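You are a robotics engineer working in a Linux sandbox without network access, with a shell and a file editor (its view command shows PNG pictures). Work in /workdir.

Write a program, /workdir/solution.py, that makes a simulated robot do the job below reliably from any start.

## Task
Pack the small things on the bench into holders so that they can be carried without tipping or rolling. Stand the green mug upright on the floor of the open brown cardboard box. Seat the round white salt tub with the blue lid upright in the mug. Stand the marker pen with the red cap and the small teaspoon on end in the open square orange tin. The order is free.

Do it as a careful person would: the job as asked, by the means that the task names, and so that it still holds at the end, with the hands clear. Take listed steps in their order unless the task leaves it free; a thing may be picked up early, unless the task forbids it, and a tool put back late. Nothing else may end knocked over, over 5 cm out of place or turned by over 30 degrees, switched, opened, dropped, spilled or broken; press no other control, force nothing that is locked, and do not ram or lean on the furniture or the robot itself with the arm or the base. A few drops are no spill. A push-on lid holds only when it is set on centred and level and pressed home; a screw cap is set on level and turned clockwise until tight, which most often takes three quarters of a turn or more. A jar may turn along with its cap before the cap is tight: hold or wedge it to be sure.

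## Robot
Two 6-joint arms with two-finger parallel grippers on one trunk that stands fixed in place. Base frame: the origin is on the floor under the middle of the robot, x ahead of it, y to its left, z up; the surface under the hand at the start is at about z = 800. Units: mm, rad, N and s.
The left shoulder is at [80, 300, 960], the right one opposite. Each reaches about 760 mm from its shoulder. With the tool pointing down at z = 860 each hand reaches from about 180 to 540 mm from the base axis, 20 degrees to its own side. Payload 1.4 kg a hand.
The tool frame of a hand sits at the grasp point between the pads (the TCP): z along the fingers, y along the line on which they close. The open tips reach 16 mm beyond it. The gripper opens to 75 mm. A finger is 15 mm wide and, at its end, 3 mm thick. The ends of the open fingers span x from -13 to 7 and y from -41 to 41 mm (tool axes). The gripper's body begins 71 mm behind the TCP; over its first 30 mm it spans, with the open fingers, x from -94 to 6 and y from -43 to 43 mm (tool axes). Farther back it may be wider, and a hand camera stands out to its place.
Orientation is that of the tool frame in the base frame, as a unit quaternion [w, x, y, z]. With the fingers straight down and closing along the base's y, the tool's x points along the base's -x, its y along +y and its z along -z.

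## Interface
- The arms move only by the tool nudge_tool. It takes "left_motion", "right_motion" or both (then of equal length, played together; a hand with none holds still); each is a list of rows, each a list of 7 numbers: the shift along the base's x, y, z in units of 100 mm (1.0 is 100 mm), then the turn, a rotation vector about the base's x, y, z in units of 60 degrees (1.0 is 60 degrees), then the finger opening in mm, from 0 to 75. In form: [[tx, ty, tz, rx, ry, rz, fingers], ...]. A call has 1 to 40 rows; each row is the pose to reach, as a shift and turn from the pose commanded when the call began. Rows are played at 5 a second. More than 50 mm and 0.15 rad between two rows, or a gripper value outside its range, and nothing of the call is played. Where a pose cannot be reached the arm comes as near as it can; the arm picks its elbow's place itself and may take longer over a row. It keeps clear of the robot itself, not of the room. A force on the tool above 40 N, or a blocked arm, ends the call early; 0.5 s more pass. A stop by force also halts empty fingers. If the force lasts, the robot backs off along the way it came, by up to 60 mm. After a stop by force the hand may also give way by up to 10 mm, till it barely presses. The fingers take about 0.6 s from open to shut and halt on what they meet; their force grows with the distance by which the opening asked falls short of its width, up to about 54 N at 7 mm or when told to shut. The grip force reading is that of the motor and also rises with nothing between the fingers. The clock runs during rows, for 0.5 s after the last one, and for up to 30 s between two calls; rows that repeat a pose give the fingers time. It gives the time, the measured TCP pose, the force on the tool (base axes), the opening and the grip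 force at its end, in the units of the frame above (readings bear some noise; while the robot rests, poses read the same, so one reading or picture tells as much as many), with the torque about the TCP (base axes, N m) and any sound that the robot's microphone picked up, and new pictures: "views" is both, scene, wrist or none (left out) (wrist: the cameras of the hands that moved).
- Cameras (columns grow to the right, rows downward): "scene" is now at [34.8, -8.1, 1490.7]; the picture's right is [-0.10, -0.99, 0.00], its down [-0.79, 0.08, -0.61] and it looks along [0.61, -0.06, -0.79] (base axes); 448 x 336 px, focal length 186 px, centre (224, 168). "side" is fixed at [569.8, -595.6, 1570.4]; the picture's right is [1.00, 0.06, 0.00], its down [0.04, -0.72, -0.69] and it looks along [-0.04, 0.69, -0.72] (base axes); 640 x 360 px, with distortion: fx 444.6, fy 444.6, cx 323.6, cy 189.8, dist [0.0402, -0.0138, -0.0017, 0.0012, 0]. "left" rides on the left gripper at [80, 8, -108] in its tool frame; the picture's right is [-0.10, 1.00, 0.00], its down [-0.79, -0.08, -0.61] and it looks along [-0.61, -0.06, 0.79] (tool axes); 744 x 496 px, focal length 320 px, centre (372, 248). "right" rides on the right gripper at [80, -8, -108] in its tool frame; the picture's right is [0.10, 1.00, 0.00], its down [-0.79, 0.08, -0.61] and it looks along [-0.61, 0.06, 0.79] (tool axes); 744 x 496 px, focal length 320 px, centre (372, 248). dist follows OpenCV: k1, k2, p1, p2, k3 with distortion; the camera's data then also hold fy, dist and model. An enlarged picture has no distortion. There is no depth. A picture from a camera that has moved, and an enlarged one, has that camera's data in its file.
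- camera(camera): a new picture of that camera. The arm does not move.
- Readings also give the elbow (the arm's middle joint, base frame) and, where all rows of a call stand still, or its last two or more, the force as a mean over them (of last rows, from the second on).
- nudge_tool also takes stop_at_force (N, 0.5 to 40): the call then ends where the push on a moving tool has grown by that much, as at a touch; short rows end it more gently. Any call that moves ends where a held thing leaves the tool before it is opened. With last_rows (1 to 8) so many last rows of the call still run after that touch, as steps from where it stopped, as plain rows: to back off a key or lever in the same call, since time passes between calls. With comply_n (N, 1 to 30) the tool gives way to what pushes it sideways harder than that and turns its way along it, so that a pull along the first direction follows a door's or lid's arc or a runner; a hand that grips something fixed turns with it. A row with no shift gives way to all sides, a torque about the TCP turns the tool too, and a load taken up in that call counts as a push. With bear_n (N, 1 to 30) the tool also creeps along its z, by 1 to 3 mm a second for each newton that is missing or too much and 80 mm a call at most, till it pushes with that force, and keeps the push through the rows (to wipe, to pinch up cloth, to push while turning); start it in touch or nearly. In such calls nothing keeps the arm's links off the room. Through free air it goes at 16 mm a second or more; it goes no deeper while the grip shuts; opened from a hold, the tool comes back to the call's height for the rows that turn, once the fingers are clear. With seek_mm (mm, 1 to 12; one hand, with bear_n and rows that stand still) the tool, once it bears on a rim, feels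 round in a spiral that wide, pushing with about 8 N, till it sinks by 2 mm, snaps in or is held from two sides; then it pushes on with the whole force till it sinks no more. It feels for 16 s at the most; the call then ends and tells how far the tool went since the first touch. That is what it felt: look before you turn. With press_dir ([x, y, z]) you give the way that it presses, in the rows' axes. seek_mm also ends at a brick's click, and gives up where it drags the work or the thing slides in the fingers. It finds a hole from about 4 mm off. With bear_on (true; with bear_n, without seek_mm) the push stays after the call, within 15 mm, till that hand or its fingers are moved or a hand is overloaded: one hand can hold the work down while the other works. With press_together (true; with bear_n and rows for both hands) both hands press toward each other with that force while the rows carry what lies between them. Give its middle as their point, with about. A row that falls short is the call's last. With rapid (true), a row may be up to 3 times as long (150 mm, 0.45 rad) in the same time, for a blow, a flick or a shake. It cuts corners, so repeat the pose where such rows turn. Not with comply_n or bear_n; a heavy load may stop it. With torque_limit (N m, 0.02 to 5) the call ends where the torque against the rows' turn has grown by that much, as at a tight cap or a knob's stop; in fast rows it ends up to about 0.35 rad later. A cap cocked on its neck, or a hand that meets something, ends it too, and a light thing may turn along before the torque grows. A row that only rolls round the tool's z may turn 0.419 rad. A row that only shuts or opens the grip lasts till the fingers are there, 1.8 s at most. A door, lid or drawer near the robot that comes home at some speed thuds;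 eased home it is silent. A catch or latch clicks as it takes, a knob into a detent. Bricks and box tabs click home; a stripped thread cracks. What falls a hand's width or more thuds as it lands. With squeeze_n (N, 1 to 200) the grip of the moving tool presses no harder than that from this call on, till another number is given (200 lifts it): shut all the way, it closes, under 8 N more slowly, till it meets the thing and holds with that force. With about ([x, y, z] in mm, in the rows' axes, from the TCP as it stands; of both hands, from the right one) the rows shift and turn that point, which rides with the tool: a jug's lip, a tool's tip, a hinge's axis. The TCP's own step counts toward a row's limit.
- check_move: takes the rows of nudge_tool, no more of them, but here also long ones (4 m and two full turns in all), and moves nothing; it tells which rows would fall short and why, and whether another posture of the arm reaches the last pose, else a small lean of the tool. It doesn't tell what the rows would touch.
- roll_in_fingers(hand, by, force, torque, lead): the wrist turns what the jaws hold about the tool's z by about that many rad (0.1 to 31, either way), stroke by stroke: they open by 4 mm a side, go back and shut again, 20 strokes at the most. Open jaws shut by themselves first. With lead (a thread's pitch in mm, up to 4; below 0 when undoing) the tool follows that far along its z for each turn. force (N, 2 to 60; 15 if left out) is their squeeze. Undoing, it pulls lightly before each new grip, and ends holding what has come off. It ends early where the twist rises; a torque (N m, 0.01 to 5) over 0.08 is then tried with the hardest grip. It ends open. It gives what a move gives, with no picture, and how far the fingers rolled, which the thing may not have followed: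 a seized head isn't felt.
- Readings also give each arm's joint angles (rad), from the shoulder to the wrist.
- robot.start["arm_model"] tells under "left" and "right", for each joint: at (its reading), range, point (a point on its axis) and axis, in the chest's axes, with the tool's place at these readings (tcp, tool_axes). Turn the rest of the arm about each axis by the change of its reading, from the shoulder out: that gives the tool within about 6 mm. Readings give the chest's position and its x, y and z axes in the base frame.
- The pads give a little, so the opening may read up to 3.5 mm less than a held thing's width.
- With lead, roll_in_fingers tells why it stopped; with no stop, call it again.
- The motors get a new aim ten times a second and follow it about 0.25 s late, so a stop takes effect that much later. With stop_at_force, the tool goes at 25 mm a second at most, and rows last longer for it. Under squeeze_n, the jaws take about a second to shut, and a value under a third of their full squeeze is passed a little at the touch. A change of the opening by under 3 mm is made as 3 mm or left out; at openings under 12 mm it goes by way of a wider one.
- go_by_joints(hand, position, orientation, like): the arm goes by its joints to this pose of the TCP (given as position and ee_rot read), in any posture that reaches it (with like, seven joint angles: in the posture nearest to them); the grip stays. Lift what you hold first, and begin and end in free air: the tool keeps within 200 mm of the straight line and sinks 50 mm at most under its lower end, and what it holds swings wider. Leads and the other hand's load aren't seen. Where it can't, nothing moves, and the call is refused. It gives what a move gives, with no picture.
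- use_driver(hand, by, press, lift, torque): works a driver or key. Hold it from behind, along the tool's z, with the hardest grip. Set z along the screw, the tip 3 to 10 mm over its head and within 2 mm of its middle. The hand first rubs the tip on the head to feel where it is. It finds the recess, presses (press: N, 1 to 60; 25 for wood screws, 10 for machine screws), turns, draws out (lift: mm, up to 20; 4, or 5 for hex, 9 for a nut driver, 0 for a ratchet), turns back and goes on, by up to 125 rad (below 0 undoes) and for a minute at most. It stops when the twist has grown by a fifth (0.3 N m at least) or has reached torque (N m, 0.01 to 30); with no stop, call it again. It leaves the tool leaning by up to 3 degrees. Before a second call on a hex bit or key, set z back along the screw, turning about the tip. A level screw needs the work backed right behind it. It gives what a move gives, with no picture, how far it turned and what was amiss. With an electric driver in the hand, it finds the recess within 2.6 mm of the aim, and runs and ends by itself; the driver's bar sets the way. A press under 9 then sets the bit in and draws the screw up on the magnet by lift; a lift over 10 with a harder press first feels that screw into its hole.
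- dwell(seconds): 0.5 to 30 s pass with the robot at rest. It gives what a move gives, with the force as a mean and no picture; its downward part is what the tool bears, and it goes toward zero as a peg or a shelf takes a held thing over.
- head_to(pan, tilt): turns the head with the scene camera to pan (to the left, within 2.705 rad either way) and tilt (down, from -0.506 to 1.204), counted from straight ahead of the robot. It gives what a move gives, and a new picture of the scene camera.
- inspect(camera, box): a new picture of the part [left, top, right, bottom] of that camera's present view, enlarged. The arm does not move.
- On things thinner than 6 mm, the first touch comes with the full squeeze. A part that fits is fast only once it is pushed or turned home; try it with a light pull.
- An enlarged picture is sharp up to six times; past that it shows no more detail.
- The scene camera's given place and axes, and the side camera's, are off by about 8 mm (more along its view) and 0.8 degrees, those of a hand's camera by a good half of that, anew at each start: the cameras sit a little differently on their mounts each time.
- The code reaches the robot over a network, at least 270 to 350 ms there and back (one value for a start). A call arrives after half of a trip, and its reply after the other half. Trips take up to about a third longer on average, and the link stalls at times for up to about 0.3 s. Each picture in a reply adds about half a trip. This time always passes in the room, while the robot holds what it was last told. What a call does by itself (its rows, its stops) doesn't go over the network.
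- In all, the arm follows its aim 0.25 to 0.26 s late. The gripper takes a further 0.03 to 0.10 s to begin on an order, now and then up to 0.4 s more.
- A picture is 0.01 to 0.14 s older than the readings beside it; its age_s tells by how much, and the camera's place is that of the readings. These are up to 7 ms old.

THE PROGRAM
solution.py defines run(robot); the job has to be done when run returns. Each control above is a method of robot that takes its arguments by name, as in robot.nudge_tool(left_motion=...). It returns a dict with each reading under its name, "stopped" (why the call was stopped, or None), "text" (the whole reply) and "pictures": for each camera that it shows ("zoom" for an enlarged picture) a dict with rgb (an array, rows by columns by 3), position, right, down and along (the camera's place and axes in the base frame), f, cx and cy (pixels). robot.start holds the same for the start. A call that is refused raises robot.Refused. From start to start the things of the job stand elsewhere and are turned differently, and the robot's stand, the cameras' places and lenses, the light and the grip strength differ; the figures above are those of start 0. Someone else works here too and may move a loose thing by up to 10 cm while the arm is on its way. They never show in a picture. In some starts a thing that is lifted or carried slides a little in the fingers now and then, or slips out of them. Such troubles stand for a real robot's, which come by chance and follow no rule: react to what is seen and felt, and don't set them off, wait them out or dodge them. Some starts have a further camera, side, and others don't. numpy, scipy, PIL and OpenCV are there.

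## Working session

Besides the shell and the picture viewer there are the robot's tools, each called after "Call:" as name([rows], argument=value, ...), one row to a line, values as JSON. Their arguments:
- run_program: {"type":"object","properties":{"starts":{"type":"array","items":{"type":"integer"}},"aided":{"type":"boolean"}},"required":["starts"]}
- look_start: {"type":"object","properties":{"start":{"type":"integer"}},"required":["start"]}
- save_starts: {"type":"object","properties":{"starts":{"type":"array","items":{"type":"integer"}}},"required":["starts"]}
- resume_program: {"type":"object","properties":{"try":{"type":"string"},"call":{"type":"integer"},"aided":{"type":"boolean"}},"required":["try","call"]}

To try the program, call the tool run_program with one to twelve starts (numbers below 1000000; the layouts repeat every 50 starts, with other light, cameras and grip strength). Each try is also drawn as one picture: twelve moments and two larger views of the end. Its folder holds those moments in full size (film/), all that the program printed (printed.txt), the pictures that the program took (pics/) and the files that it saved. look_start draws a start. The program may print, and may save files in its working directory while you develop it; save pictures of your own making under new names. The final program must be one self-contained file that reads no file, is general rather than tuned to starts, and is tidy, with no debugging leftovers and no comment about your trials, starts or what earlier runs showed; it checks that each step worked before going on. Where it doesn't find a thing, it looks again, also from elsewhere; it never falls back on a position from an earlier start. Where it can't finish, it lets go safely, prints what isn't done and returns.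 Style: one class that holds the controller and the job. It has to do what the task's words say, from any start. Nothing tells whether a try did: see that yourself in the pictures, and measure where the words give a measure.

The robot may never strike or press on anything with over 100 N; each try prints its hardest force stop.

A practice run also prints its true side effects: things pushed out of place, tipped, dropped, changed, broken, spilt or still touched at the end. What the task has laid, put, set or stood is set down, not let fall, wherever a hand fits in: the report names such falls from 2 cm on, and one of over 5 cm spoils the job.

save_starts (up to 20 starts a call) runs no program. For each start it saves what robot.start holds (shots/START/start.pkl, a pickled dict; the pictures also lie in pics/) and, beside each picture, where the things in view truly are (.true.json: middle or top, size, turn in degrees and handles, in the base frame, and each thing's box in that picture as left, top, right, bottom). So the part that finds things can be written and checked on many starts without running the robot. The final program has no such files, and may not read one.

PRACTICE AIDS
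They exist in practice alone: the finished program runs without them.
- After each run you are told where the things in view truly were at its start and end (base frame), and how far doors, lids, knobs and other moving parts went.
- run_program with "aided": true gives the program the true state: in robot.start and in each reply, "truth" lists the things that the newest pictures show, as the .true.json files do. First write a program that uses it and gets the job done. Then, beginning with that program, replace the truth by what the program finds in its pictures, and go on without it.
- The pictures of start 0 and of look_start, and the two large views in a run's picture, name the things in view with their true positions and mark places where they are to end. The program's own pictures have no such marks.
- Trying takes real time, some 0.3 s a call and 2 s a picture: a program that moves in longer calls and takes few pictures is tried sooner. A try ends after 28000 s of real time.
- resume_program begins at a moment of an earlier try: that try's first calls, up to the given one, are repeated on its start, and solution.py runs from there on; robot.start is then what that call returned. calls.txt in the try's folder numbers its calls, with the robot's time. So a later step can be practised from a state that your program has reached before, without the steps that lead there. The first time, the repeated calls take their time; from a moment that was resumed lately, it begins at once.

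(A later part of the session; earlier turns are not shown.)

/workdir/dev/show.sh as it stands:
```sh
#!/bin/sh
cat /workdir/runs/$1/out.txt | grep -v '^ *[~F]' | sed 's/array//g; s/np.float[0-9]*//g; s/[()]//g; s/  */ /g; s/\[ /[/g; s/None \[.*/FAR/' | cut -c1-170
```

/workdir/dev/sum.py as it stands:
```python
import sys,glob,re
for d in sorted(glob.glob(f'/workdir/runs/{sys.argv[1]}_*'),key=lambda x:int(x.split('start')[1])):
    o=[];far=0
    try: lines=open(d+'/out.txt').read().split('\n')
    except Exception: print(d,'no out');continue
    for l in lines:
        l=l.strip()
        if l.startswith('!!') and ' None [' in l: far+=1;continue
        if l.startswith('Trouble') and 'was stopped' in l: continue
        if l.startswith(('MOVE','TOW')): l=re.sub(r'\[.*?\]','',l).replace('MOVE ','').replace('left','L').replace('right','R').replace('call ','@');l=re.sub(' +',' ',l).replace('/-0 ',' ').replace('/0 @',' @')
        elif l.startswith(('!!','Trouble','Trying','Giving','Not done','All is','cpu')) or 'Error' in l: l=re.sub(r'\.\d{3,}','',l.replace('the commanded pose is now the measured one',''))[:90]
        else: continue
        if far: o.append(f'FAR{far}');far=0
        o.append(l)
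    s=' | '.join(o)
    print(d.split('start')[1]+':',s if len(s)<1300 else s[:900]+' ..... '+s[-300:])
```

Call:
run_program(starts=[152,153,157,172,176,177,179,184,200])

```text
start 152: the program ran to its end; ended at 480 s after 349 calls; force stops 0; side effects: none; picture: runs/041_start152/film.png
truly, at the start (base frame, mm): mug middle [722.0, -10.0, 847.0], turned -39.0 degrees; bag box top [748.0, 195.0, 804.0], turned -92.0 degrees; salt tub middle [384.0, 176.0, 861.0], turned 99.0 degrees; marker pen middle [546.0, 74.0, 809.0], turned 43.0 degrees; black tea tin middle [498.0, -88.0, 856.0], turned -171.0 degrees; teaspoon middle [401.0, -301.0, 807.0], turned 13.0 degrees; box for folded bags middle [748.0, 195.0, 845.0], turned -92.0 degrees; rubber stamp middle [680.0, -590.0, 839.0], turned -90.0 degrees; left packing bench drawer middle [673.0, 88.0, 672.0], slid to 0.0 (shut 0.0, open 620.0); flour scoop middle [810.0, -445.0, 821.0], turned 0.0 degrees; lid middle [830.0, -280.0, 809.0], turned -90.0 degrees
truly, at the end (base frame, mm): mug middle [727.0, 210.0, 851.0], turned 17.0 degrees; bag box top [748.0, 195.0, 804.0], turned -92.0 degrees; salt tub middle [710.0, 204.0, 872.0], turned 91.0 degrees; marker pen middle [490.0, -102.0, 869.0], turned 47.0 degrees; black tea tin middle [498.0, -89.0, 856.0], turned -172.0 degrees; teaspoon middle [474.0, -83.0, 872.0], turned -179.0 degrees
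truly, parts that move: left packing bench drawer slides from 0 (shut) to 620 (open) mm: 0 at the start, 0 to 0 on the way, 0 at the end; right packing bench drawer slides from 0 (shut) to 620 (open) mm: 0 at the start, 0 to 0 on the way, 0 at the end

start 153: the program ran to its end; ended at 555 s after 410 calls; force stops 0; side effects: none; picture: runs/041_start153/film.png
truly, at the start (base frame, mm): mug middle [763.0, -5.0, 847.0], turned -154.0 degrees; bag box top [590.0, 336.0, 804.0], turned 74.0 degrees; salt tub middle [412.0, 265.0, 861.0], turned 122.0 degrees; marker pen middle [396.0, 27.0, 809.0], turned -42.0 degrees; black tea tin middle [540.0, -98.0, 856.0], turned 117.0 degrees; teaspoon middle [457.0, -234.0, 807.0], turned -37.0 degrees; box for folded bags middle [590.0, 336.0, 845.0], turned 74.0 degrees; rubber stamp middle [680.0, -490.0, 839.0], turned -90.0 degrees; right packing bench drawer middle [673.0, -528.0, 672.0], slid to 0.0 (shut 0.0, open 620.0); flour scoop middle [810.0, -345.0, 821.0], turned 0.0 degrees; ink pad middle [690.0, -620.0, 808.0], turned -90.0 degrees; left packing bench drawer middle [673.0, 188.0, 672.0], slid to 0.0 (shut 0.0, open 620.0)
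truly, at the end (base frame, mm): mug middle [581.0, 331.0, 851.0], turned -142.0 degrees; bag box top [590.0, 336.0, 804.0], turned 74.0 degrees; salt tub middle [598.0, 344.0, 872.0], turned 129.0 degrees; marker pen middle [548.0, -130.0, 871.0], turned -100.0 degrees; black tea tin middle [540.0, -153.0, 856.0], turned 116.0 degrees; teaspoon middle [526.0, -174.0, 872.0], turned -131.0 degrees; box for folded bags middle [590.0, 336.0, 845.0], turned 74.0 degrees
truly, parts that move: right packing bench drawer slides from 0 (shut) to 620 (open) mm: 0 at the start, 0 to 0 on the way, 0 at the end; left packing bench drawer slides from 0 (shut) to 620 (open) mm: 0 at the start, 0 to 0 on the way, 0 at the end

start 157: the program ran to its end; ended at 605 s after 434 calls; force stops 0; side effects: none; picture: runs/041_start157/film.png
truly, at the start (base frame, mm): mug middle [765.0, -19.0, 847.0], turned -119.0 degrees; bag box top [734.0, 351.0, 804.0], turned 163.0 degrees; salt tub middle [338.0, 289.0, 861.0], turned -137.0 degrees; marker pen middle [442.0, 71.0, 809.0], turned 26.0 degrees; black tea tin middle [542.0, -67.0, 856.0], turned -2.0 degrees; teaspoon middle [383.0, -77.0, 807.0], turned -99.0 degrees; left packing bench drawer middle [623.0, 188.0, 672.0], slid to 0.0 (shut 0.0, open 620.0); box for folded bags middle [734.0, 351.0, 845.0], turned 163.0 degrees; flour scoop middle [760.0, -345.0, 821.0], turned 0.0 degrees; right packing bench drawer middle [623.0, -528.0, 672.0], slid to 0.0 (shut 0.0, open 620.0); ink pad middle [640.0, -620.0, 808.0], turned -90.0 degrees; lid middle [780.0, -180.0, 809.0], turned -90.0 degrees
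truly, at the end (base frame, mm): mug middle [710.0, 338.0, 851.0], turned 22.0 degrees; salt tub middle [698.0, 329.0, 872.0], turned -105.0 degrees; marker pen middle [546.0, -83.0, 871.0], turned -68.0 degrees; black tea tin middle [540.0, -65.0, 856.0], turned -6.0 degrees; teaspoon middle [537.0, -58.0, 863.0], turned -157.0 degrees; rubber stamp middle [630.0, -490.0, 839.0], turned -90.0 degrees
truly, parts that move: left packing bench drawer slides from 0 (shut) to 620 (open) mm: 0 at the start, 0 to 0 on the way, 0 at the end; right packing bench drawer slides from 0 (shut) to 620 (open) mm: 0 at the start, 0 to 0 on the way, 0 at the end; price checker switch turns from -7 (shut) to 7 (open) degrees: -7 at the start, -7 to -7 on the way, -7 at the end; spray bottle trigger turns from 0 (shut) to 20 (open) degrees: -0 at the start, -0 to -0 on the way, -0 at the end

start 172: the program ran to its end; ended at 445 s after 311 calls; force stops 0; side effects: none; picture: runs/041_start172/film.png
truly, at the start (base frame, mm): mug middle [646.0, 16.0, 847.0], turned -18.0 degrees; bag box top [541.0, 232.0, 804.0], turned -111.0 degrees; salt tub middle [314.0, 165.0, 861.0], turned -31.0 degrees; marker pen middle [390.0, 37.0, 809.0], turned 143.0 degrees; black tea tin middle [374.0, -152.0, 856.0], turned -74.0 degrees; teaspoon middle [359.0, -242.0, 807.0], turned -176.0 degrees; box for folded bags middle [541.0, 232.0, 845.0], turned -111.0 degrees; rubber stamp middle [530.0, -540.0, 839.0], turned -90.0 degrees; flour scoop middle [660.0, -395.0, 821.0], turned 0.0 degrees; lid middle [680.0, -230.0, 809.0], turned -90.0 degrees; ink pad middle [540.0, -670.0, 808.0], turned -90.0 degrees; cereal bowl middle [730.0, -560.0, 834.0],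 turned -90.0 degrees
truly, at the end (base frame, mm): mug middle [551.0, 249.0, 851.0], turned -11.0 degrees; bag box top [541.0, 232.0, 804.0], turned -111.0 degrees; salt tub middle [538.0, 251.0, 872.0], turned -11.0 degrees; marker pen middle [364.0, -173.0, 872.0], turned 55.0 degrees; black tea tin middle [374.0, -152.0, 856.0], turned -74.0 degrees; teaspoon middle [354.0, -137.0, 874.0], turned 124.0 degrees; rubber stamp middle [530.0, -540.0, 839.0], turned -90.0 degrees; box for folded bags middle [541.0, 232.0, 845.0], turned -111.0 degrees; flour scoop middle [660.0, -395.0, 821.0], turned 0.0 degrees
truly, parts that move: price checker switch turns from -7 (shut) to 7 (open) degrees: -7 at the start, -7 to -7 on the way, -7 at the end

start 176: the program ran to its end; ended at 542 s after 412 calls; force stops 0; side effects: none; picture: runs/041_start176/film.png
truly, at the start (base frame, mm): mug middle [675.0, -127.0, 847.0], turned -91.0 degrees; bag box top [620.0, 320.0, 804.0], turned 121.0 degrees; salt tub middle [355.0, 180.0, 861.0], turned -62.0 degrees; marker pen middle [537.0, 150.0, 809.0], turned -18.0 degrees; black tea tin middle [439.0, 2.0, 856.0], turned -178.0 degrees; teaspoon middle [378.0, -122.0, 807.0], turned 63.0 degrees; box for folded bags middle [620.0, 320.0, 845.0], turned 121.0 degrees; rubber stamp middle [630.0, -490.0, 839.0], turned -90.0 degrees; left packing bench drawer middle [623.0, 188.0, 672.0], slid to 0.0 (shut 0.0, open 620.0); flour scoop middle [760.0, -345.0, 821.0], turned 0.0 degrees; right packing bench drawer middle [623.0, -528.0, 672.0], slid to 0.0 (shut 0.0, open 620.0); ink pad middle [640.0, -620.0, 808.0], turned -90.0 degrees; lid middle [780.0, -180.0, 809.0], turned -90.0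 degrees
truly, at the end (base frame, mm): mug middle [626.0, 304.0, 851.0], turned -19.0 degrees; bag box top [620.0, 320.0, 804.0], turned 121.0 degrees; salt tub middle [613.0, 310.0, 872.0], turned -55.0 degrees; marker pen middle [428.0, -11.0, 871.0], turned 50.0 degrees; black tea tin middle [439.0, 2.0, 856.0], turned -177.0 degrees; teaspoon middle [436.0, 13.0, 864.0], turned 173.0 degrees; box for folded bags middle [620.0, 320.0, 845.0], turned 121.0 degrees; rubber stamp middle [630.0, -490.0, 839.0], turned -90.0 degrees
truly, parts that move: left packing bench drawer slides from 0 (shut) to 620 (open) mm: 0 at the start, 0 to 0 on the way, 0 at the end; right packing bench drawer slides from 0 (shut) to 620 (open) mm: 0 at the start, 0 to 0 on the way, 0 at the end; price checker switch turns from -7 (shut) to 7 (open) degrees: -7 at the start, -7 to -7 on the way, -7 at the end

start 177: the program ran to its end; ended at 566 s after 442 calls; force stops 0; side effects: none; picture: runs/041_start177/film.png
truly, at the start (base frame, mm): mug middle [637.0, -70.0, 847.0], turned 170.0 degrees; salt tub middle [264.0, 170.0, 861.0], turned 123.0 degrees; marker pen middle [373.0, 113.0, 809.0], turned -87.0 degrees; black tea tin middle [420.0, -50.0, 856.0], turned -150.0 degrees; teaspoon middle [320.0, -341.0, 807.0], turned 150.0 degrees; box for folded bags middle [503.0, 339.0, 845.0], turned 124.0 degrees; rubber stamp middle [530.0, -540.0, 839.0], turned -90.0 degrees; flour scoop middle [660.0, -395.0, 821.0], turned 0.0 degrees; lid middle [680.0, -230.0, 809.0], turned -90.0 degrees; ink pad middle [540.0, -670.0, 808.0], turned -90.0 degrees; cereal bowl middle [730.0, -560.0, 834.0], turned -90.0 degrees
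truly, at the end (base frame, mm): mug middle [503.0, 344.0, 851.0], turned -163.0 degrees; bag box top [503.0, 339.0, 804.0], turned 124.0 degrees; salt tub middle [522.0, 350.0, 872.0], turned -171.0 degrees; marker pen middle [415.0, -72.0, 872.0], turned 72.0 degrees; black tea tin middle [420.0, -50.0, 856.0], turned -150.0 degrees; teaspoon middle [394.0, -49.0, 872.0], turned -166.0 degrees; box for folded bags middle [503.0, 339.0, 845.0], turned 124.0 degrees; rubber stamp middle [530.0, -540.0, 839.0], turned -90.0 degrees; flour scoop middle [660.0, -395.0, 821.0], turned 0.0 degrees
truly, parts that move: left packing bench drawer slides from 0 (shut) to 620 (open) mm: 0 at the start, 0 to 0 on the way, 0 at the end; price checker switch turns from -7 (shut) to 7 (open) degrees: -7 at the start, -7 to -7 on the way, -7 at the end; right packing bench drawer slides from 0 (shut) to 620 (open) mm: 0 at the start, 0 to 0 on the way, 0 at the end

start 179: the program ran to its end; ended at 679 s after 559 calls; force stops 1, the hardest at 40 N; side effects: mug tipped; mug was dropped, not set down; mug was let fall 7 cm into its place; picture: runs/041_start179/film.png
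truly, at the start (base frame, mm): mug middle [580.0, -182.0, 847.0], turned 87.0 degrees; bag box top [641.0, 148.0, 804.0], turned -20.0 degrees; salt tub middle [404.0, 195.0, 861.0], turned -129.0 degrees; marker pen middle [344.0, 31.0, 809.0], turned -98.0 degrees; black tea tin middle [414.0, -121.0, 856.0], turned -179.0 degrees; teaspoon middle [420.0, -308.0, 807.0], turned 74.0 degrees; box for folded bags middle [641.0, 148.0, 845.0], turned -20.0 degrees; lid middle [780.0, -330.0, 809.0], turned -90.0 degrees; left packing bench drawer middle [623.0, 38.0, 672.0], slid to 0.0 (shut 0.0, open 620.0); flour scoop middle [760.0, -495.0, 821.0], turned 0.0 degrees; rubber stamp middle [630.0, -640.0, 839.0], turned -90.0 degrees
truly, at the end (base frame, mm): mug middle [519.0, 69.0, 831.0], turned 20.0 degrees; bag box top [648.0, 172.0, 804.0], turned -25.0 degrees; salt tub middle [404.0, 195.0, 861.0], turned -129.0 degrees; marker pen middle [426.0, -136.0, 871.0], turned -41.0 degrees; black tea tin middle [413.0, -121.0, 856.0], turned -180.0 degrees; teaspoon middle [392.0, -110.0, 872.0], turned -178.0 degrees
truly, parts that move: left packing bench drawer slides from 0 (shut) to 620 (open) mm: 0 at the start, 0 to 0 on the way, 0 at the end; right packing bench drawer slides from 0 (shut) to 620 (open) mm: 0 at the start, 0 to 0 on the way, 0 at the end

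start 184: the program ran to its end; ended at 588 s after 454 calls; force stops 0; side effects: none; picture: runs/041_start184/film.png
truly, at the start (base frame, mm): mug middle [657.0, 64.0, 847.0], turned -83.0 degrees; bag box top [733.0, 349.0, 804.0], turned 60.0 degrees; salt tub middle [440.0, 301.0, 861.0], turned -141.0 degrees; marker pen middle [524.0, 139.0, 809.0], turned 31.0 degrees; black tea tin middle [524.0, -128.0, 856.0], turned 103.0 degrees; teaspoon middle [417.0, -54.0, 807.0], turned -80.0 degrees; rubber stamp middle [630.0, -490.0, 839.0], turned -90.0 degrees; left packing bench drawer middle [623.0, 188.0, 672.0], slid to 0.0 (shut 0.0, open 620.0); box for folded bags middle [733.0, 349.0, 845.0], turned 60.0 degrees; flour scoop middle [760.0, -345.0, 821.0], turned 0.0 degrees; right packing bench drawer middle [623.0, -528.0, 672.0], slid to 0.0 (shut 0.0, open 620.0); ink pad middle [640.0, -620.0, 808.0], turned -90.0 degrees; lid middle [780.0, -180.0, 809.0], turned -90.0 degrees
truly, at the end (base frame, mm): mug middle [700.0, 333.0, 851.0], turned -57.0 degrees; bag box top [733.0, 349.0, 804.0], turned 60.0 degrees; salt tub middle [693.0, 349.0, 872.0], turned -136.0 degrees; marker pen middle [543.0, -139.0, 872.0], turned -26.0 degrees; black tea tin middle [524.0, -126.0, 856.0], turned 105.0 degrees; teaspoon middle [501.0, -114.0, 873.0], turned 157.0 degrees; rubber stamp middle [630.0, -490.0, 839.0], turned -90.0 degrees
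truly, parts that move: left packing bench drawer slides from 0 (shut) to 620 (open) mm: 0 at the start, 0 to 0 on the way, 0 at the end; right packing bench drawer slides from 0 (shut) to 620 (open) mm: 0 at the start, 0 to 0 on the way, 0 at the end; price checker switch turns from -7 (shut) to 7 (open) degrees: -7 at the start, -7 to -7 on the way, -7 at the end; spray bottle trigger turns from 0 (shut) to 20 (open) degrees: -0 at the start, -0 to -0 on the way, -0 at the end

start 200: the program ran to its end; ended at 577 s after 430 calls; force stops 0; side effects: none; picture: runs/041_start200/film.png
truly, at the start (base frame, mm): mug middle [713.0, -25.0, 847.0], turned 79.0 degrees; bag box top [719.0, 260.0, 804.0], turned -63.0 degrees; salt tub middle [417.0, 206.0, 861.0], turned 164.0 degrees; marker pen middle [508.0, 200.0, 809.0], turned 112.0 degrees; black tea tin middle [438.0, -27.0, 856.0], turned 5.0 degrees; teaspoon middle [620.0, -196.0, 807.0], turned -168.0 degrees; box for folded bags middle [719.0, 260.0, 845.0], turned -63.0 degrees; rubber stamp middle [680.0, -490.0, 839.0], turned -90.0 degrees; left packing bench drawer middle [673.0, 188.0, 672.0], slid to 0.0 (shut 0.0, open 620.0); right packing bench drawer middle [673.0, -528.0, 672.0], slid to 0.0 (shut 0.0, open 620.0); flour scoop middle [810.0, -345.0, 821.0], turned 0.0 degrees; ink pad middle [690.0, -620.0, 808.0], turned -90.0 degrees
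truly, at the end (base frame, mm): mug middle [693.0, 252.0, 851.0], turned 156.0 degrees; bag box top [719.0, 260.0, 804.0], turned -63.0 degrees; salt tub middle [714.0, 245.0, 872.0], turned 175.0 degrees; marker pen middle [454.0, -39.0, 871.0], turned 137.0 degrees; black tea tin middle [437.0, -27.0, 856.0], turned 4.0 degrees; teaspoon middle [435.0, -17.0, 866.0], turned 27.0 degrees
truly, parts that move: left packing bench drawer slides from 0 (shut) to 620 (open) mm: 0 at the start, 0 to 0 on the way, 0 at the end; right packing bench drawer slides from 0 (shut) to 620 (open) mm: 0 at the start, 0 to 0 on the way, 0 at the end
```

```bash
cd /workdir/dev && python3 sum.py 041; ./show.sh 041_start179 | sed -n '/MOVE mug\|TOW/,$p' | grep -v 'locate \(tub\|tin\|pen\|spoon\)\|lower' | head -40 | cut -c1-130; ls ../runs/041_start179 | grep '^v0[01]' | tr '\n' ' '
```

```text
152: TOW L -24/72 @56 | mug L 6.2 -24/66 @91 | tub L 6.4 2/70 @152 | pen R 13.9 43/35 @206 | spoon R 7.2 13/0 @274 | All is packed. | cpu 65 MB 390
153: TOW R 12/69 @77 | TOW R 17/62 @124 | mug L 1.4 -10/50 @159 | tub L 6.4 -1/62 @220 | pen R 7.4 138/0 @272 | spoon R 9.5 -36/0 @333 | All is packed. | cpu 73 MB 386
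157: TOW R 27/69 @56 | TOW R 28/62 @94 | mug R 10.5 relay 30/50 @134 | mug L 2.3 -40/58 @192 | tub L 7.8 -34/62 @249 | pen L 6.1 26/7 @301 | spoon R 13.9 -98/-35 @355 | All is packed. | cpu 76 MB 390
172: mug L 0.7 -24/50 @58 | tub L 7.1 -27/54 @116 | pen L 5.4 -38/7 @168 | spoon R 31.1 4/35 @230 | All is packed. | cpu 60 MB 388
176: mug R 7.6 relay 24/50 @56 | mug L 0.7 -50/50 @110 | tub L 6.8 -7/62 @172 | pen L 9.8 -19/42 @223 | spoon R 18.0 relay 63/14 @282 | spoon R 11.3 1/-7 @332 | All is packed. | cpu 76 MB 392
177: mug R 6.8 relay 35/50 @58 | mug L 0.0 -16/28 @123 | Trouble: the mug is not where it was. | mug L 0.0 -21/28 @155 | tub L 8.0 -53/54 @210 | pen L 7.3 93/0 @262 | spoon R 14.8 relay -29/-7 @318 | spoon R 9.2 120/-14 @363 | All is packed. | cpu 86 MB 391
179: mug R 8.1 relay 43/40 @57 | !! 85 stopped in row 10 (right hand): the held thing left the tool;  [] | Trouble: no hand can get at the mug. | Trouble: no hand can get at the mug. | Trouble: no hand can get at the mug. | pen L 13.1 relay -98/0 @132 | !! 167 stopped in row 1 (left hand): the force on the tool passed its limit at 40 N (the r | pen L 5.5 -1/7 @178 | spoon R 15.6 relay 74/14 @234 | spoon R 10.5 45/-7 @283 | Trouble: no hand can get at the mug. | Trouble: no hand can get at the mug. | Trouble: no hand can get at the mug. | Trouble: no hand can get at the mug. | Trouble: no hand can get at the mug. | Trouble: no hand can get at the mug. | Trouble: no hand can get at the mug. | Trouble: no hand can get at the mug. | Not done: the mug is not in the box; the tub is not in the mug. | cpu 204 MB 403
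184: mug L 4.6 -18/58 @56 | tub L 5.7 2/70 @128 | pen R 11.5 30/42 @181 | Trouble: the pen is not where it was. | pen L 12.6 relay 29/35 @217 | pen L 5.6 -1/7 @274 | spoon R 13.9 relay 101/-7 @333 | spoon L 6.0 -137/-7 @379 | All is packed. | cpu 80 MB 390
200: mug R 14.5 relay 4/66 @68 | mug L 1.2 -32/50 @119 | tub L 6.4 -19/62 @189 | pen L 6.4 -68/7 @249 | spoon R 16.2 relay 13/14 @308 | spoon R 8.8 -106/-7 @352 | All is packed. | cpu 80 MB 401
MOVE mug right 8.1 relay [29.3 22. 87.8] 43/40/0 call 57
 take look [-0.7 0.1 0.8 0. 0. 0.9] 0.96 0.99 0.79
 take look [0.2 -0.1 0.1 0. 0. 0.2] 1.0 0.99 0.79
 take look [0. 0.1 0.1 0. 0. -0.2] 0.95 0.98 0.81
 take look [0.1 0.1 -0.2 0. 0. -0.3] 0.71 0.99 0.73
 grip 6.8 51.0 [-1.2, -0.3, 0.3] [-3.1 -0.2 -0.4]
 in hand [-2.5 -0.4 1.4 -4.6 0.4 -4.1] 0.72 0.94 [0.65] 6.8
 put cost 3.6155178681901994
!! 85 stopped in row 10 right hand: the held thing left the tool; the commanded pose is now the measured one []
Trouble: the right arm was stopped stopped in row 10 right hand: the held thing left the tool; the commanded pose is now the measu
 locate box [[641.1, 171.7, 800. ], 155, 0.83, 2.9]
 locate mug [[415.1, -123.1, 800. ], 132, 0.11, 0.71, [414.9, -123.2, 800. ], 142, 0.06, 0.92]
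 locate mug [[511.5, 18. , 839. ], 19, 0.92, 1.88, [511.5, 18. , 839. ], 19, 0.92, 1.88]
Trouble: no hand can get at the mug.
 locate box [[641.1, 171.7, 800. ], 155, 0.95, 2.53]
 locate mug [[511.5, 18. , 839. ], 19, 0.92, 1.88]
Trouble: no hand can get at the mug.
 locate box [[641.1, 171.7, 800. ], 155, 0.95, 2.53]
 locate mug [[511.4, 18.1, 839. ], 19, 0.92, 1.88]
Trouble: no hand can get at the mug.
 locate box [[641. , 171.6, 800. ], 155, 0.95, 2.53]
 locate mug [[511.5, 18.1, 839. ], 19, 0.92, 1.88]
MOVE pen left 13.1 relay [0.5 0. 17.5] -98/0/0 call 132
 take look [0.3 -0.4 0.2 0. 0. 0.2] 0.94 0.96 1.0
 take look [-0.1 0. 0.1 0. 0. -0. ] 0.97 0.98 1.0
 take look [0.1 -0.2 -0.1 0. 0. 0. ] 0.97 0.98 1.0
 take look [0. 0.1 -0.1 0. 0. -0.1] 1.0 0.98 1.0
 grip 16.0 29.6 [0.4, -0.7, 1.5] [0.5 -0.9 0.4]
 in hand [-0.7 -0.2 0. 0. -1. -0.2] 0.9 0.98 [0.49] 16.0
 put cost 8.675533427872795
 in hand [0.9 -0.5 1.9 0.1 0.2 0.3] 0.93 0.88 [0.44, 0.46, 0.49] 16.0
 unloaded [405.9 350.7 817.9]
!! 167 stopped in row 1 left hand: the force on the tool passed its limit at 40 N the readings are from after the stop; the comman
Trouble: the left arm was stopped stopped in row 1 left hand: the force on the tool passed its limit at 40 N the readings are from
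 locate box [[641.2, 171.8, 800. ], 155, 0.96, 2.63]
 locate mug [[511.5, 18.1, 839. ], 19, 0.91, 1.94]
MOVE pen left 5.5 [55.5 0. 18.2] -1/7/0 call 178
 take look [0.2 0.2 0.4 0. 0. -0.1] 1.0 1.0 0.58
 take look [-0.2 0. 0.2 0. 0. 0.1] 0.99 0.99 0.64
 take look [-0.4 0.4 0.1 0. 0. 0. ] 0.98 1.0 0.63
v0059_take_right.jpg v0065_take_right.jpg v0068_take_right.jpg v0079_take_right.jpg v0085_held_right.jpg v0108_survey_left.jpg v0108_survey_right.jpg v0108_survey_scene.jpg v0134_take_left.jpg v0140_take_left.jpg v0143_take_left.jpg v0146_take_left.jpg v0151_held_left.jpg v0159_held_left.jpg v0159_held_right.jpg v0159_held_scene.jpg v0180_take_left.jpg v0186_take_left.jpg v0190_take_left.jpg v0193_take_left.jpg v0198_held_left.jpg 
```

```bash
cd /workdir/dev && ls && wc -l src/* && ls /workdir | head -50
```

```text
ba0.py
ba1.py
base0.py
bodyfit.py
bodyfit2.py
bodyfit3.py
boxdata.py
boxsearch.py
boxtest.py
build.sh
cache
cache.py
cap.py
capd.py
capr.py
capt.py
captest.py
cm.py
collect.py
data.py
dims.py
drops.py
e1.py
e2.py
e3.py
e4.py
e5.py
ed.py
exp_bowl.py
far.py
feas.py
findtest.py
kin.py
lag.py
lay.py
lay_down.py
lg.py
lost.py
mem.py
mont.py
moved.py
only_mug.py
plantest.py
probe_body.py
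reg0.py
replay.py
resume.py
resume_spoon.py
scores.py
seats.py
sg.py
show.sh
slips.py
spots.py
src
sum.py
takes.py
wrap.py
  227 src/10_geometry.py
  142 src/20_views.py
  140 src/30_shapes.py
  169 src/40_finding.py
  151 src/50_choices.py
  321 src/60_base.py
   98 src/65_look.py
  112 src/70_plan.py
  219 src/80_job.py
 1579 total
dev
pics
runs
shots
solution.py
start0
```

```bash
cd /workdir/dev && cat src/50_choices.py src/70_plan.py
```

```text
# ------------------------------------------------------------------------- grasps and places

BOX_FLOOR, MUG_FLOOR, TIN_FLOOR = 4.0, 7.0, 6.0
SLENDER = ("pen", "spoon")
FACE_DOWN = frame(15 * UP) @ turn(LEFT, 3 * DEG) @ turn(AHEAD, np.pi)


def by_fingertip(point, yaw, lean):
    """A tool with the lower corners of its fingertips either side of a point."""
    return tool_pose(point, yaw, lean) @ frame(-FINGER[0])


def wall_pinches(at, side, lean, depth, beyond):
    """Fingers along the mug's wall, their tips this far under the rim and beyond the angle at."""
    point = ((37 - beyond ** 2 / 140)[:, None] * heading(at) + beyond[:, None] * heading(at + side)
             + along(UP, 95 - depth))
    return by_fingertip(point, at + side, lean)


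def mug_grasps():
    """Pinches of the wall; the flatter the fingers lie, the less deep they can reach in."""
    at, side, lean = (grid(np.r_[45:316:10], [-90, 90], [-20, 0, 15, 28, 40, 50, 58, 66]) * DEG).T
    depth = 42 / np.maximum(np.tan(lean), 1.75)
    return wall_pinches(at, side, lean, depth, depth * np.tan(lean) / 2), 2 * lean ** 8


def towing_grasps():
    """Fingertip pinches of the mug's rim or handle, which reach farther but are too slight to carry."""
    at, side, lean, beyond = (grid(np.r_[40:321:5], [-90, 90], [62, 67, 72, 76, 80], [3, 7, 12])
                              * [DEG, DEG, DEG, 1]).T
    depth = (beyond + 14) / np.tan(lean)
    skew, slant = (grid(np.r_[-45:46:5], [55, 62, 69]) * DEG).T
    handle = by_fingertip([69, 0, 60] - 12 * heading(skew), np.pi + skew, slant)
    return (np.concatenate([wall_pinches(at, side, lean, depth, beyond), handle]),
            np.concatenate([25 / depth + 15 / beyond, 8 * skew ** 2]))


def tub_grasps():
    yaw, lean = (grid(np.arange(0, 360, 10), [-20, 0, 15, 28, 38, 46, 54, 62, 70]) * DEG).T
    return tool_pose(108 * UP, yaw, lean), lean ** 2


def flat_grasps(places, costs, gap):
    """Pinches across a lying thing at these places, with the fingertips gap above the bench."""
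    index, yaw, lean = grid(range(len(places)), [0, np.pi], np.arange(-35, 61, 7) * DEG).T
    tools = tool_pose(along(AHEAD, np.take(places, index.astype(int))), yaw, lean)
    tips = apply(tools, FINGER[[0, 2]])
    shift = (place_of(tools) - tips.mean(1)) * AHEAD / 2 + along(UP, gap - tips[..., 2].min(1))
    return shifted(tools, shift), np.take(costs, index.astype(int)) + 2 * lean ** 2


def spoon_grasps():
    """Face up, the spoon's bowl and neck stand clear of the bench; face down, its handle does.

    Fingertips that lean in from beyond the bowl have to reach past its taper.
    """
    face_up, up_costs = flat_grasps([-55, -20, 52], [15, 1, 0], 0.0)
    face_down, down_costs = flat_grasps([-52, -25], [0, 0], 4.0)
    deeper = np.maximum(face_up[:, 0, 3] - 52.5, 0) * (face_up[:, 2, 0] < 0)
    grasps = shifted(face_up, along(-AHEAD, deeper)), inverse(FACE_DOWN) @ face_down
    return np.concatenate(grasps), np.append(up_costs + deeper / 2, down_costs)


def mug_seats():
    x, y, yaw = grid([-27, -14, 0, 14, 27], [-37, -18, 0, 18, 37], np.arange(0, 360, 15) * DEG).T
    seats = frame(np.column_stack([x, y, BOX_FLOOR + 0 * x])) @ turn(UP, yaw)
    return seats[np.all(abs(apply(seats, MUG_HANDLE)[..., :2]) < [63, 73], axis=(1, 2))], 0


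def tub_seats():
    return frame(MUG_FLOOR * UP) @ turn(UP, np.arange(0, 360, 5) * DEG), 0


def tin_seats(ends):
    """A long thing on either end in the tin, with its foot and its top somewhere on a diagonal.

    It stays steepest if it already leans into the corner that its foot is nearest to.
    """
    stances = np.array([[14, 28, 0], [8, 24, 0], [0, 16, 2], [0, 26, 2], [0, 0, 6],
                        [-14, 0, 8], [-14, 12, 8], [-14, 22, 8], [21, 22, 12]])
    corner, roll, index = grid(np.r_[45:360:90] * DEG, np.r_[:360:15] * DEG, range(len(stances))).T
    low, high, costs = stances[index.astype(int)].T
    feet = along(AHEAD, low) + TIN_FLOOR * UP
    upright = turn(UP, corner) @ frame(feet) @ turn(LEFT, (high - low) / 110) @ turn(UP, roll)
    seats = [upright @ turn(LEFT, -np.arctan2(*(top - foot)[::2])) @ frame(-foot)
             for foot, top in (ends, ends[::-1])]
    return np.concatenate(seats), np.tile(costs, 2)


PEN_ENDS = np.array([[-67.5, 0, 9], [67.5, 0, 9]])
SPOON_ENDS = np.array([[-70.0, 0, 3], [70.0, 0, 11]])

JOBS = {
    "mug": Bunch(holder="box", grasps=mug_grasps(), seats=mug_seats(),
                 opening=32, squeeze=200, weight=4.4),
    "tub": Bunch(holder="mug", grasps=tub_grasps(), seats=tub_seats(),
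                 opening=WIDE_OPEN, squeeze=30, weight=3.0),
    "pen": Bunch(holder="tin", grasps=flat_grasps([-56, 0, 56], [1, 0, 1], 1.5),
                 seats=tin_seats(PEN_ENDS), opening=36, squeeze=30, weight=0.2),
    "spoon": Bunch(holder="tin", grasps=spoon_grasps(),
                   seats=tin_seats(SPOON_ENDS), opening=44, squeeze=40, weight=0.2),
}


def skewed(grasps, skew):
    """Grasps at a slant to a slender thing, which the closing fingers then turn square to them."""
    return nudged(grasps, np.append(0 * UP, skew * UP))


def approach(name, pose, grasp, distance):
    """The tool on its way to a grasp; a round thing is approached from its top end, even if it lies."""
    return backed_off(pose @ grasp, distance, UP if name in SLENDER else axis_of(pose, 2))


def rise_from(name, pose, obstacles):
    """How far a thing must go straight up to be well clear of what stands close around it."""
    points = apply(pose, bulk_of(name))
    tops = [corners_of(other, place)[:, 2].max() for other, place in obstacles.items()
            if norm(place_of(pose - place)[:2]) < THINGS[other].solids[0].half[0]]
    return max(max(tops + [BENCH + 17]) + 18 - points[:, 2].min(), 0)


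def rests_of(name):
    """The ways in which a thing can rest on the bench."""
    lying = turn(LEFT, np.pi / 2)
    extra = {"tub": [frame(29 * UP) @ lying],
             "mug": [frame(39 * UP) @ lying @ turn(UP, roll * DEG) for roll in (-63, 63)],
             "spoon": [FACE_DOWN]}
    return [shifted(rest, BENCH * UP) for rest in [frame(), *extra.get(name, [])]]


def at_rest(name, pose):
    """The nearest pose in which a thing rests on the bench."""
    rest = max(rests_of(name), key=lambda rest: rest[2, :3] @ pose[2, :3])
    level = np.argmin(abs(rest[2, :3]))
    rest = turn(UP, bearing(axis_of(pose, level)) - bearing(axis_of(rest, level))) @ rest
    centre = THINGS[name].solids[0].centre[None]
    return shifted(rest, (apply(pose, centre) - apply(rest, centre))[0] * [1, 1, 0])


def look_alikes(name, pose):
    """Poses of a round thing that are easily mistaken for this one: turned, slid or end for end."""
    if pose[2, 2] > 0.9:
        return pose @ turn(UP, np.arange(0, 360 / THINGS[name].symmetry, 12) * DEG)
    centre = THINGS[name].solids[0].centre
    flip, slid = grid([0, np.pi], np.arange(-28, 29, 4)).T
    places = (frame(apply(pose, centre[None]) * [1, 1, 0]) @ turn(UP, bearing(axis_of(pose, 2)) + flip)
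              @ frame(along(AHEAD, slid - centre[2])))
    return np.concatenate([places @ rest for rest in rests_of(name)[1:]])


    # ---- planning

    def handling_costs(self, hand, name, poses, grasps, opening=None, least_slack=3):
        """How awkward each grasp is for taking or leaving a thing at each pose; inf if it can't."""
        obstacles = self.others(name)
        rise = rise_from(name, poses[0], obstacles) * UP
        costs = np.full((len(poses), len(grasps)), np.inf)
        pairs = self.random.permutation(costs.size)[:60000]
        for shift, most in ((0 * rise, None), (rise, 4000)):
            tools = poses[pairs // len(grasps)] @ grasps[pairs % len(grasps)]
            pairs = pairs[solve_arm(hand, shifted(tools, shift)).slack > -22][:most]
            if not len(pairs):
                return costs
        poses, grasps = poses[pairs // len(grasps)], grasps[pairs % len(grasps)]
        tools = poses @ grasps
        stages = np.array([tools, approach(name, poses, grasps, LOOK_BACK), shifted(tools, rise)])
        arm = solve_arm(hand, self.as_read(hand, stages, rounds=1))
        slack = arm.slack.min(0)
        room = clearance(hand, stages[:2], opening or JOBS[name].opening, obstacles).min(0)
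        cost = ((np.maximum(30 - slack, 0) / 8) ** 2 + (np.maximum(18 - room, 0) / 6) ** 2
                + np.maximum(5 - room, 0) ** 2 / 2 + arm.angles[0, :, 4:] ** 2 @ [2, 0.4] + 30 * tools[:, 2, 1] ** 4)
        for miss in self.hands[hand].misses:
            cost += 6 * np.exp(-norm(step_to(tools, miss) / np.repeat([30, 0.3], 3)) ** 2)
        costs.flat[pairs] = np.where((slack > least_slack) & (room > 1), cost, np.inf)
        return costs

    def seats(self, name):
        """The poses in which a thing counts as packed, and their costs, which grow with crowding."""
        base, (seats, costs) = self.poses[JOBS[name].holder], JOBS[name].seats
        seats = frame(place_of(base)) @ turn(UP, bearing(axis_of(base, 0))) @ seats
        way_down = apply(seats, bulk_of(name)) + along(UP, [[[0]], [[35]], [[70]]])
        room = distance_to_things(self.others(name), way_down).min(axis=(0, 2))
        return seats, costs + (np.maximum(12 - room, 0) / 5) ** 2

    def free_spots(self, name):
        """Poses on bare bench within easy reach, where a thing can be left for a better grasp."""
        wood = colour_at(self.overview, "wood card", project(self.overview, map_points()[::5, ::5]))
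        patches = cv2.connectedComponents(np.uint8(wood > 0.5), connectivity=4)[1]
        top = np.float32(patches == np.bincount(patches[patches > 0]).argmax())
        spots = grid(np.arange(300, 620, 35), np.arange(-385, 386, 35), [BENCH])
        around = spots[:, None] + drum((30, 0), (60, 0), (85, 0))
        bare = sample(top, (around - MAP_CORNER)[..., [1, 0]] / 5).mean(1)
        room = distance_to_things(self.others(name), spots + 10 * UP)
        costs = 50 * (1 - bare) + (np.maximum(110 - room, 0) / 12) ** 2
        free = (costs < 8) & (room > 83) & (norm(spots[:, :2]) < 600)
        costs += norm(spots - place_of(self.poses[name])) / 120
        poses = frame(spots[free])[:, None] @ turn(UP, np.arange(0, 360, 15) * DEG)
        return poses.reshape(-1, 4, 4), np.repeat(costs[free], poses.shape[1])

    def taking_costs(self, hand, name):
        """How awkward each grasp is for taking a thing, and how far that must be turned first."""
        pose, (grasps, grasp_costs) = self.poses[name], JOBS[name].grasps
        skews, costs = [0.0], [self.handling_costs(hand, name, pose[None], grasps)]
        for skew in np.array([-50, -25, 25, 50]) * DEG if name in SLENDER else ():
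            room = distance_to_things(self.others(name), apply(pose @ turn(UP, skew), bulk_of(name)))
            possible = (abs(grasps[:, 0, 3]) < 35) & (room.min() > 15)
            skews.append(skew)
            costs.append(np.where(possible, 10 + 4 * abs(skew), np.inf)
                         + self.handling_costs(hand, name, pose[None], skewed(grasps, skew), WIDE_OPEN))
        costs = grasp_costs + np.concatenate(costs)
        return costs.min(0), np.take(skews, costs.argmin(0))

    def best_move(self, name, goals, goal_costs):
        """The cheapest hand and grasp to bring a thing to one of the goals."""
        grasps, moves = JOBS[name].grasps[0], []
        for hand in SIDE:
            take, skews = self.taking_costs(hand, name)
            order = np.argsort(take)[:max(np.isfinite(take).sum(), 1)]
            leave = self.handling_costs(hand, name, goals, grasps[order]) + goal_costs[:, None]
            total = take[order] + leave.min(0)
            best = order[total.argmin()]
            moves.append(Bunch(hand=hand, grasp=grasps[best], skew=skews[best], cost=total.min(),
                               spots=None))
        return min(moves, key=lambda move: move.cost)

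    def plan(self, name):
        """A move straight into the holder, or else to a spot from which that is easy."""
        seats, seat_costs = self.seats(name)
        direct = self.best_move(name, seats, seat_costs)
        spots, spot_costs = self.free_spots(name)
        if direct.cost < 12 or not len(spots):
            return direct
        grasps, grasp_costs = JOBS[name].grasps
        onward = 40 + norm(place_of(spots) - [400, 0, BENCH]) / 30
        for hand in SIDE:
            leave = self.handling_costs(hand, name, seats, grasps) + seat_costs[:, None]
            finish = grasp_costs + leave.min(0)
            order = np.argsort(finish)[:40]
            take = self.handling_costs(hand, name, spots, grasps[order])
            onward = np.minimum(onward, np.min(take + finish[order], axis=1))
        relay = self.best_move(name, spots, spot_costs + onward + 4)
        relay.spots = spots, spot_costs + onward
        return direct if direct.cost <= relay.cost else relay

    def plan_tow(self):
        """The hand, grasp and pull that bring the mug nearer."""
        pose, (grasps, grasp_costs), options = self.poses["mug"], towing_grasps(), []
        for hand in SIDE:
            swerve, length = grid(np.r_[-45:46:15] * DEG, [45, 65, 85, 105]).T
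            pulls = length[:, None] * heading(bearing(arm_base(hand) - place_of(pose)) + swerve)
            ends = shifted(pose, pulls)
            room = distance_to_things(self.others("mug"), apply(ends, bulk_of("mug"))).min(1)
            costs = (grasp_costs + self.handling_costs(hand, "mug", pose[None], grasps, least_slack=-6)
                     + self.handling_costs(hand, "mug", ends, grasps)
                     + (np.maximum(25 - room, 0) - length * np.cos(swerve) / 10)[:, None])
            end, grasp = np.unravel_index(costs.argmin(), costs.shape)
            options.append((costs.min(), hand, grasps[grasp], pulls[end]))
        cost, *choice = min(options, key=lambda option: option[0])
        if cost == np.inf:
            raise RuntimeError("no hand can get at the mug")
        return choice
```

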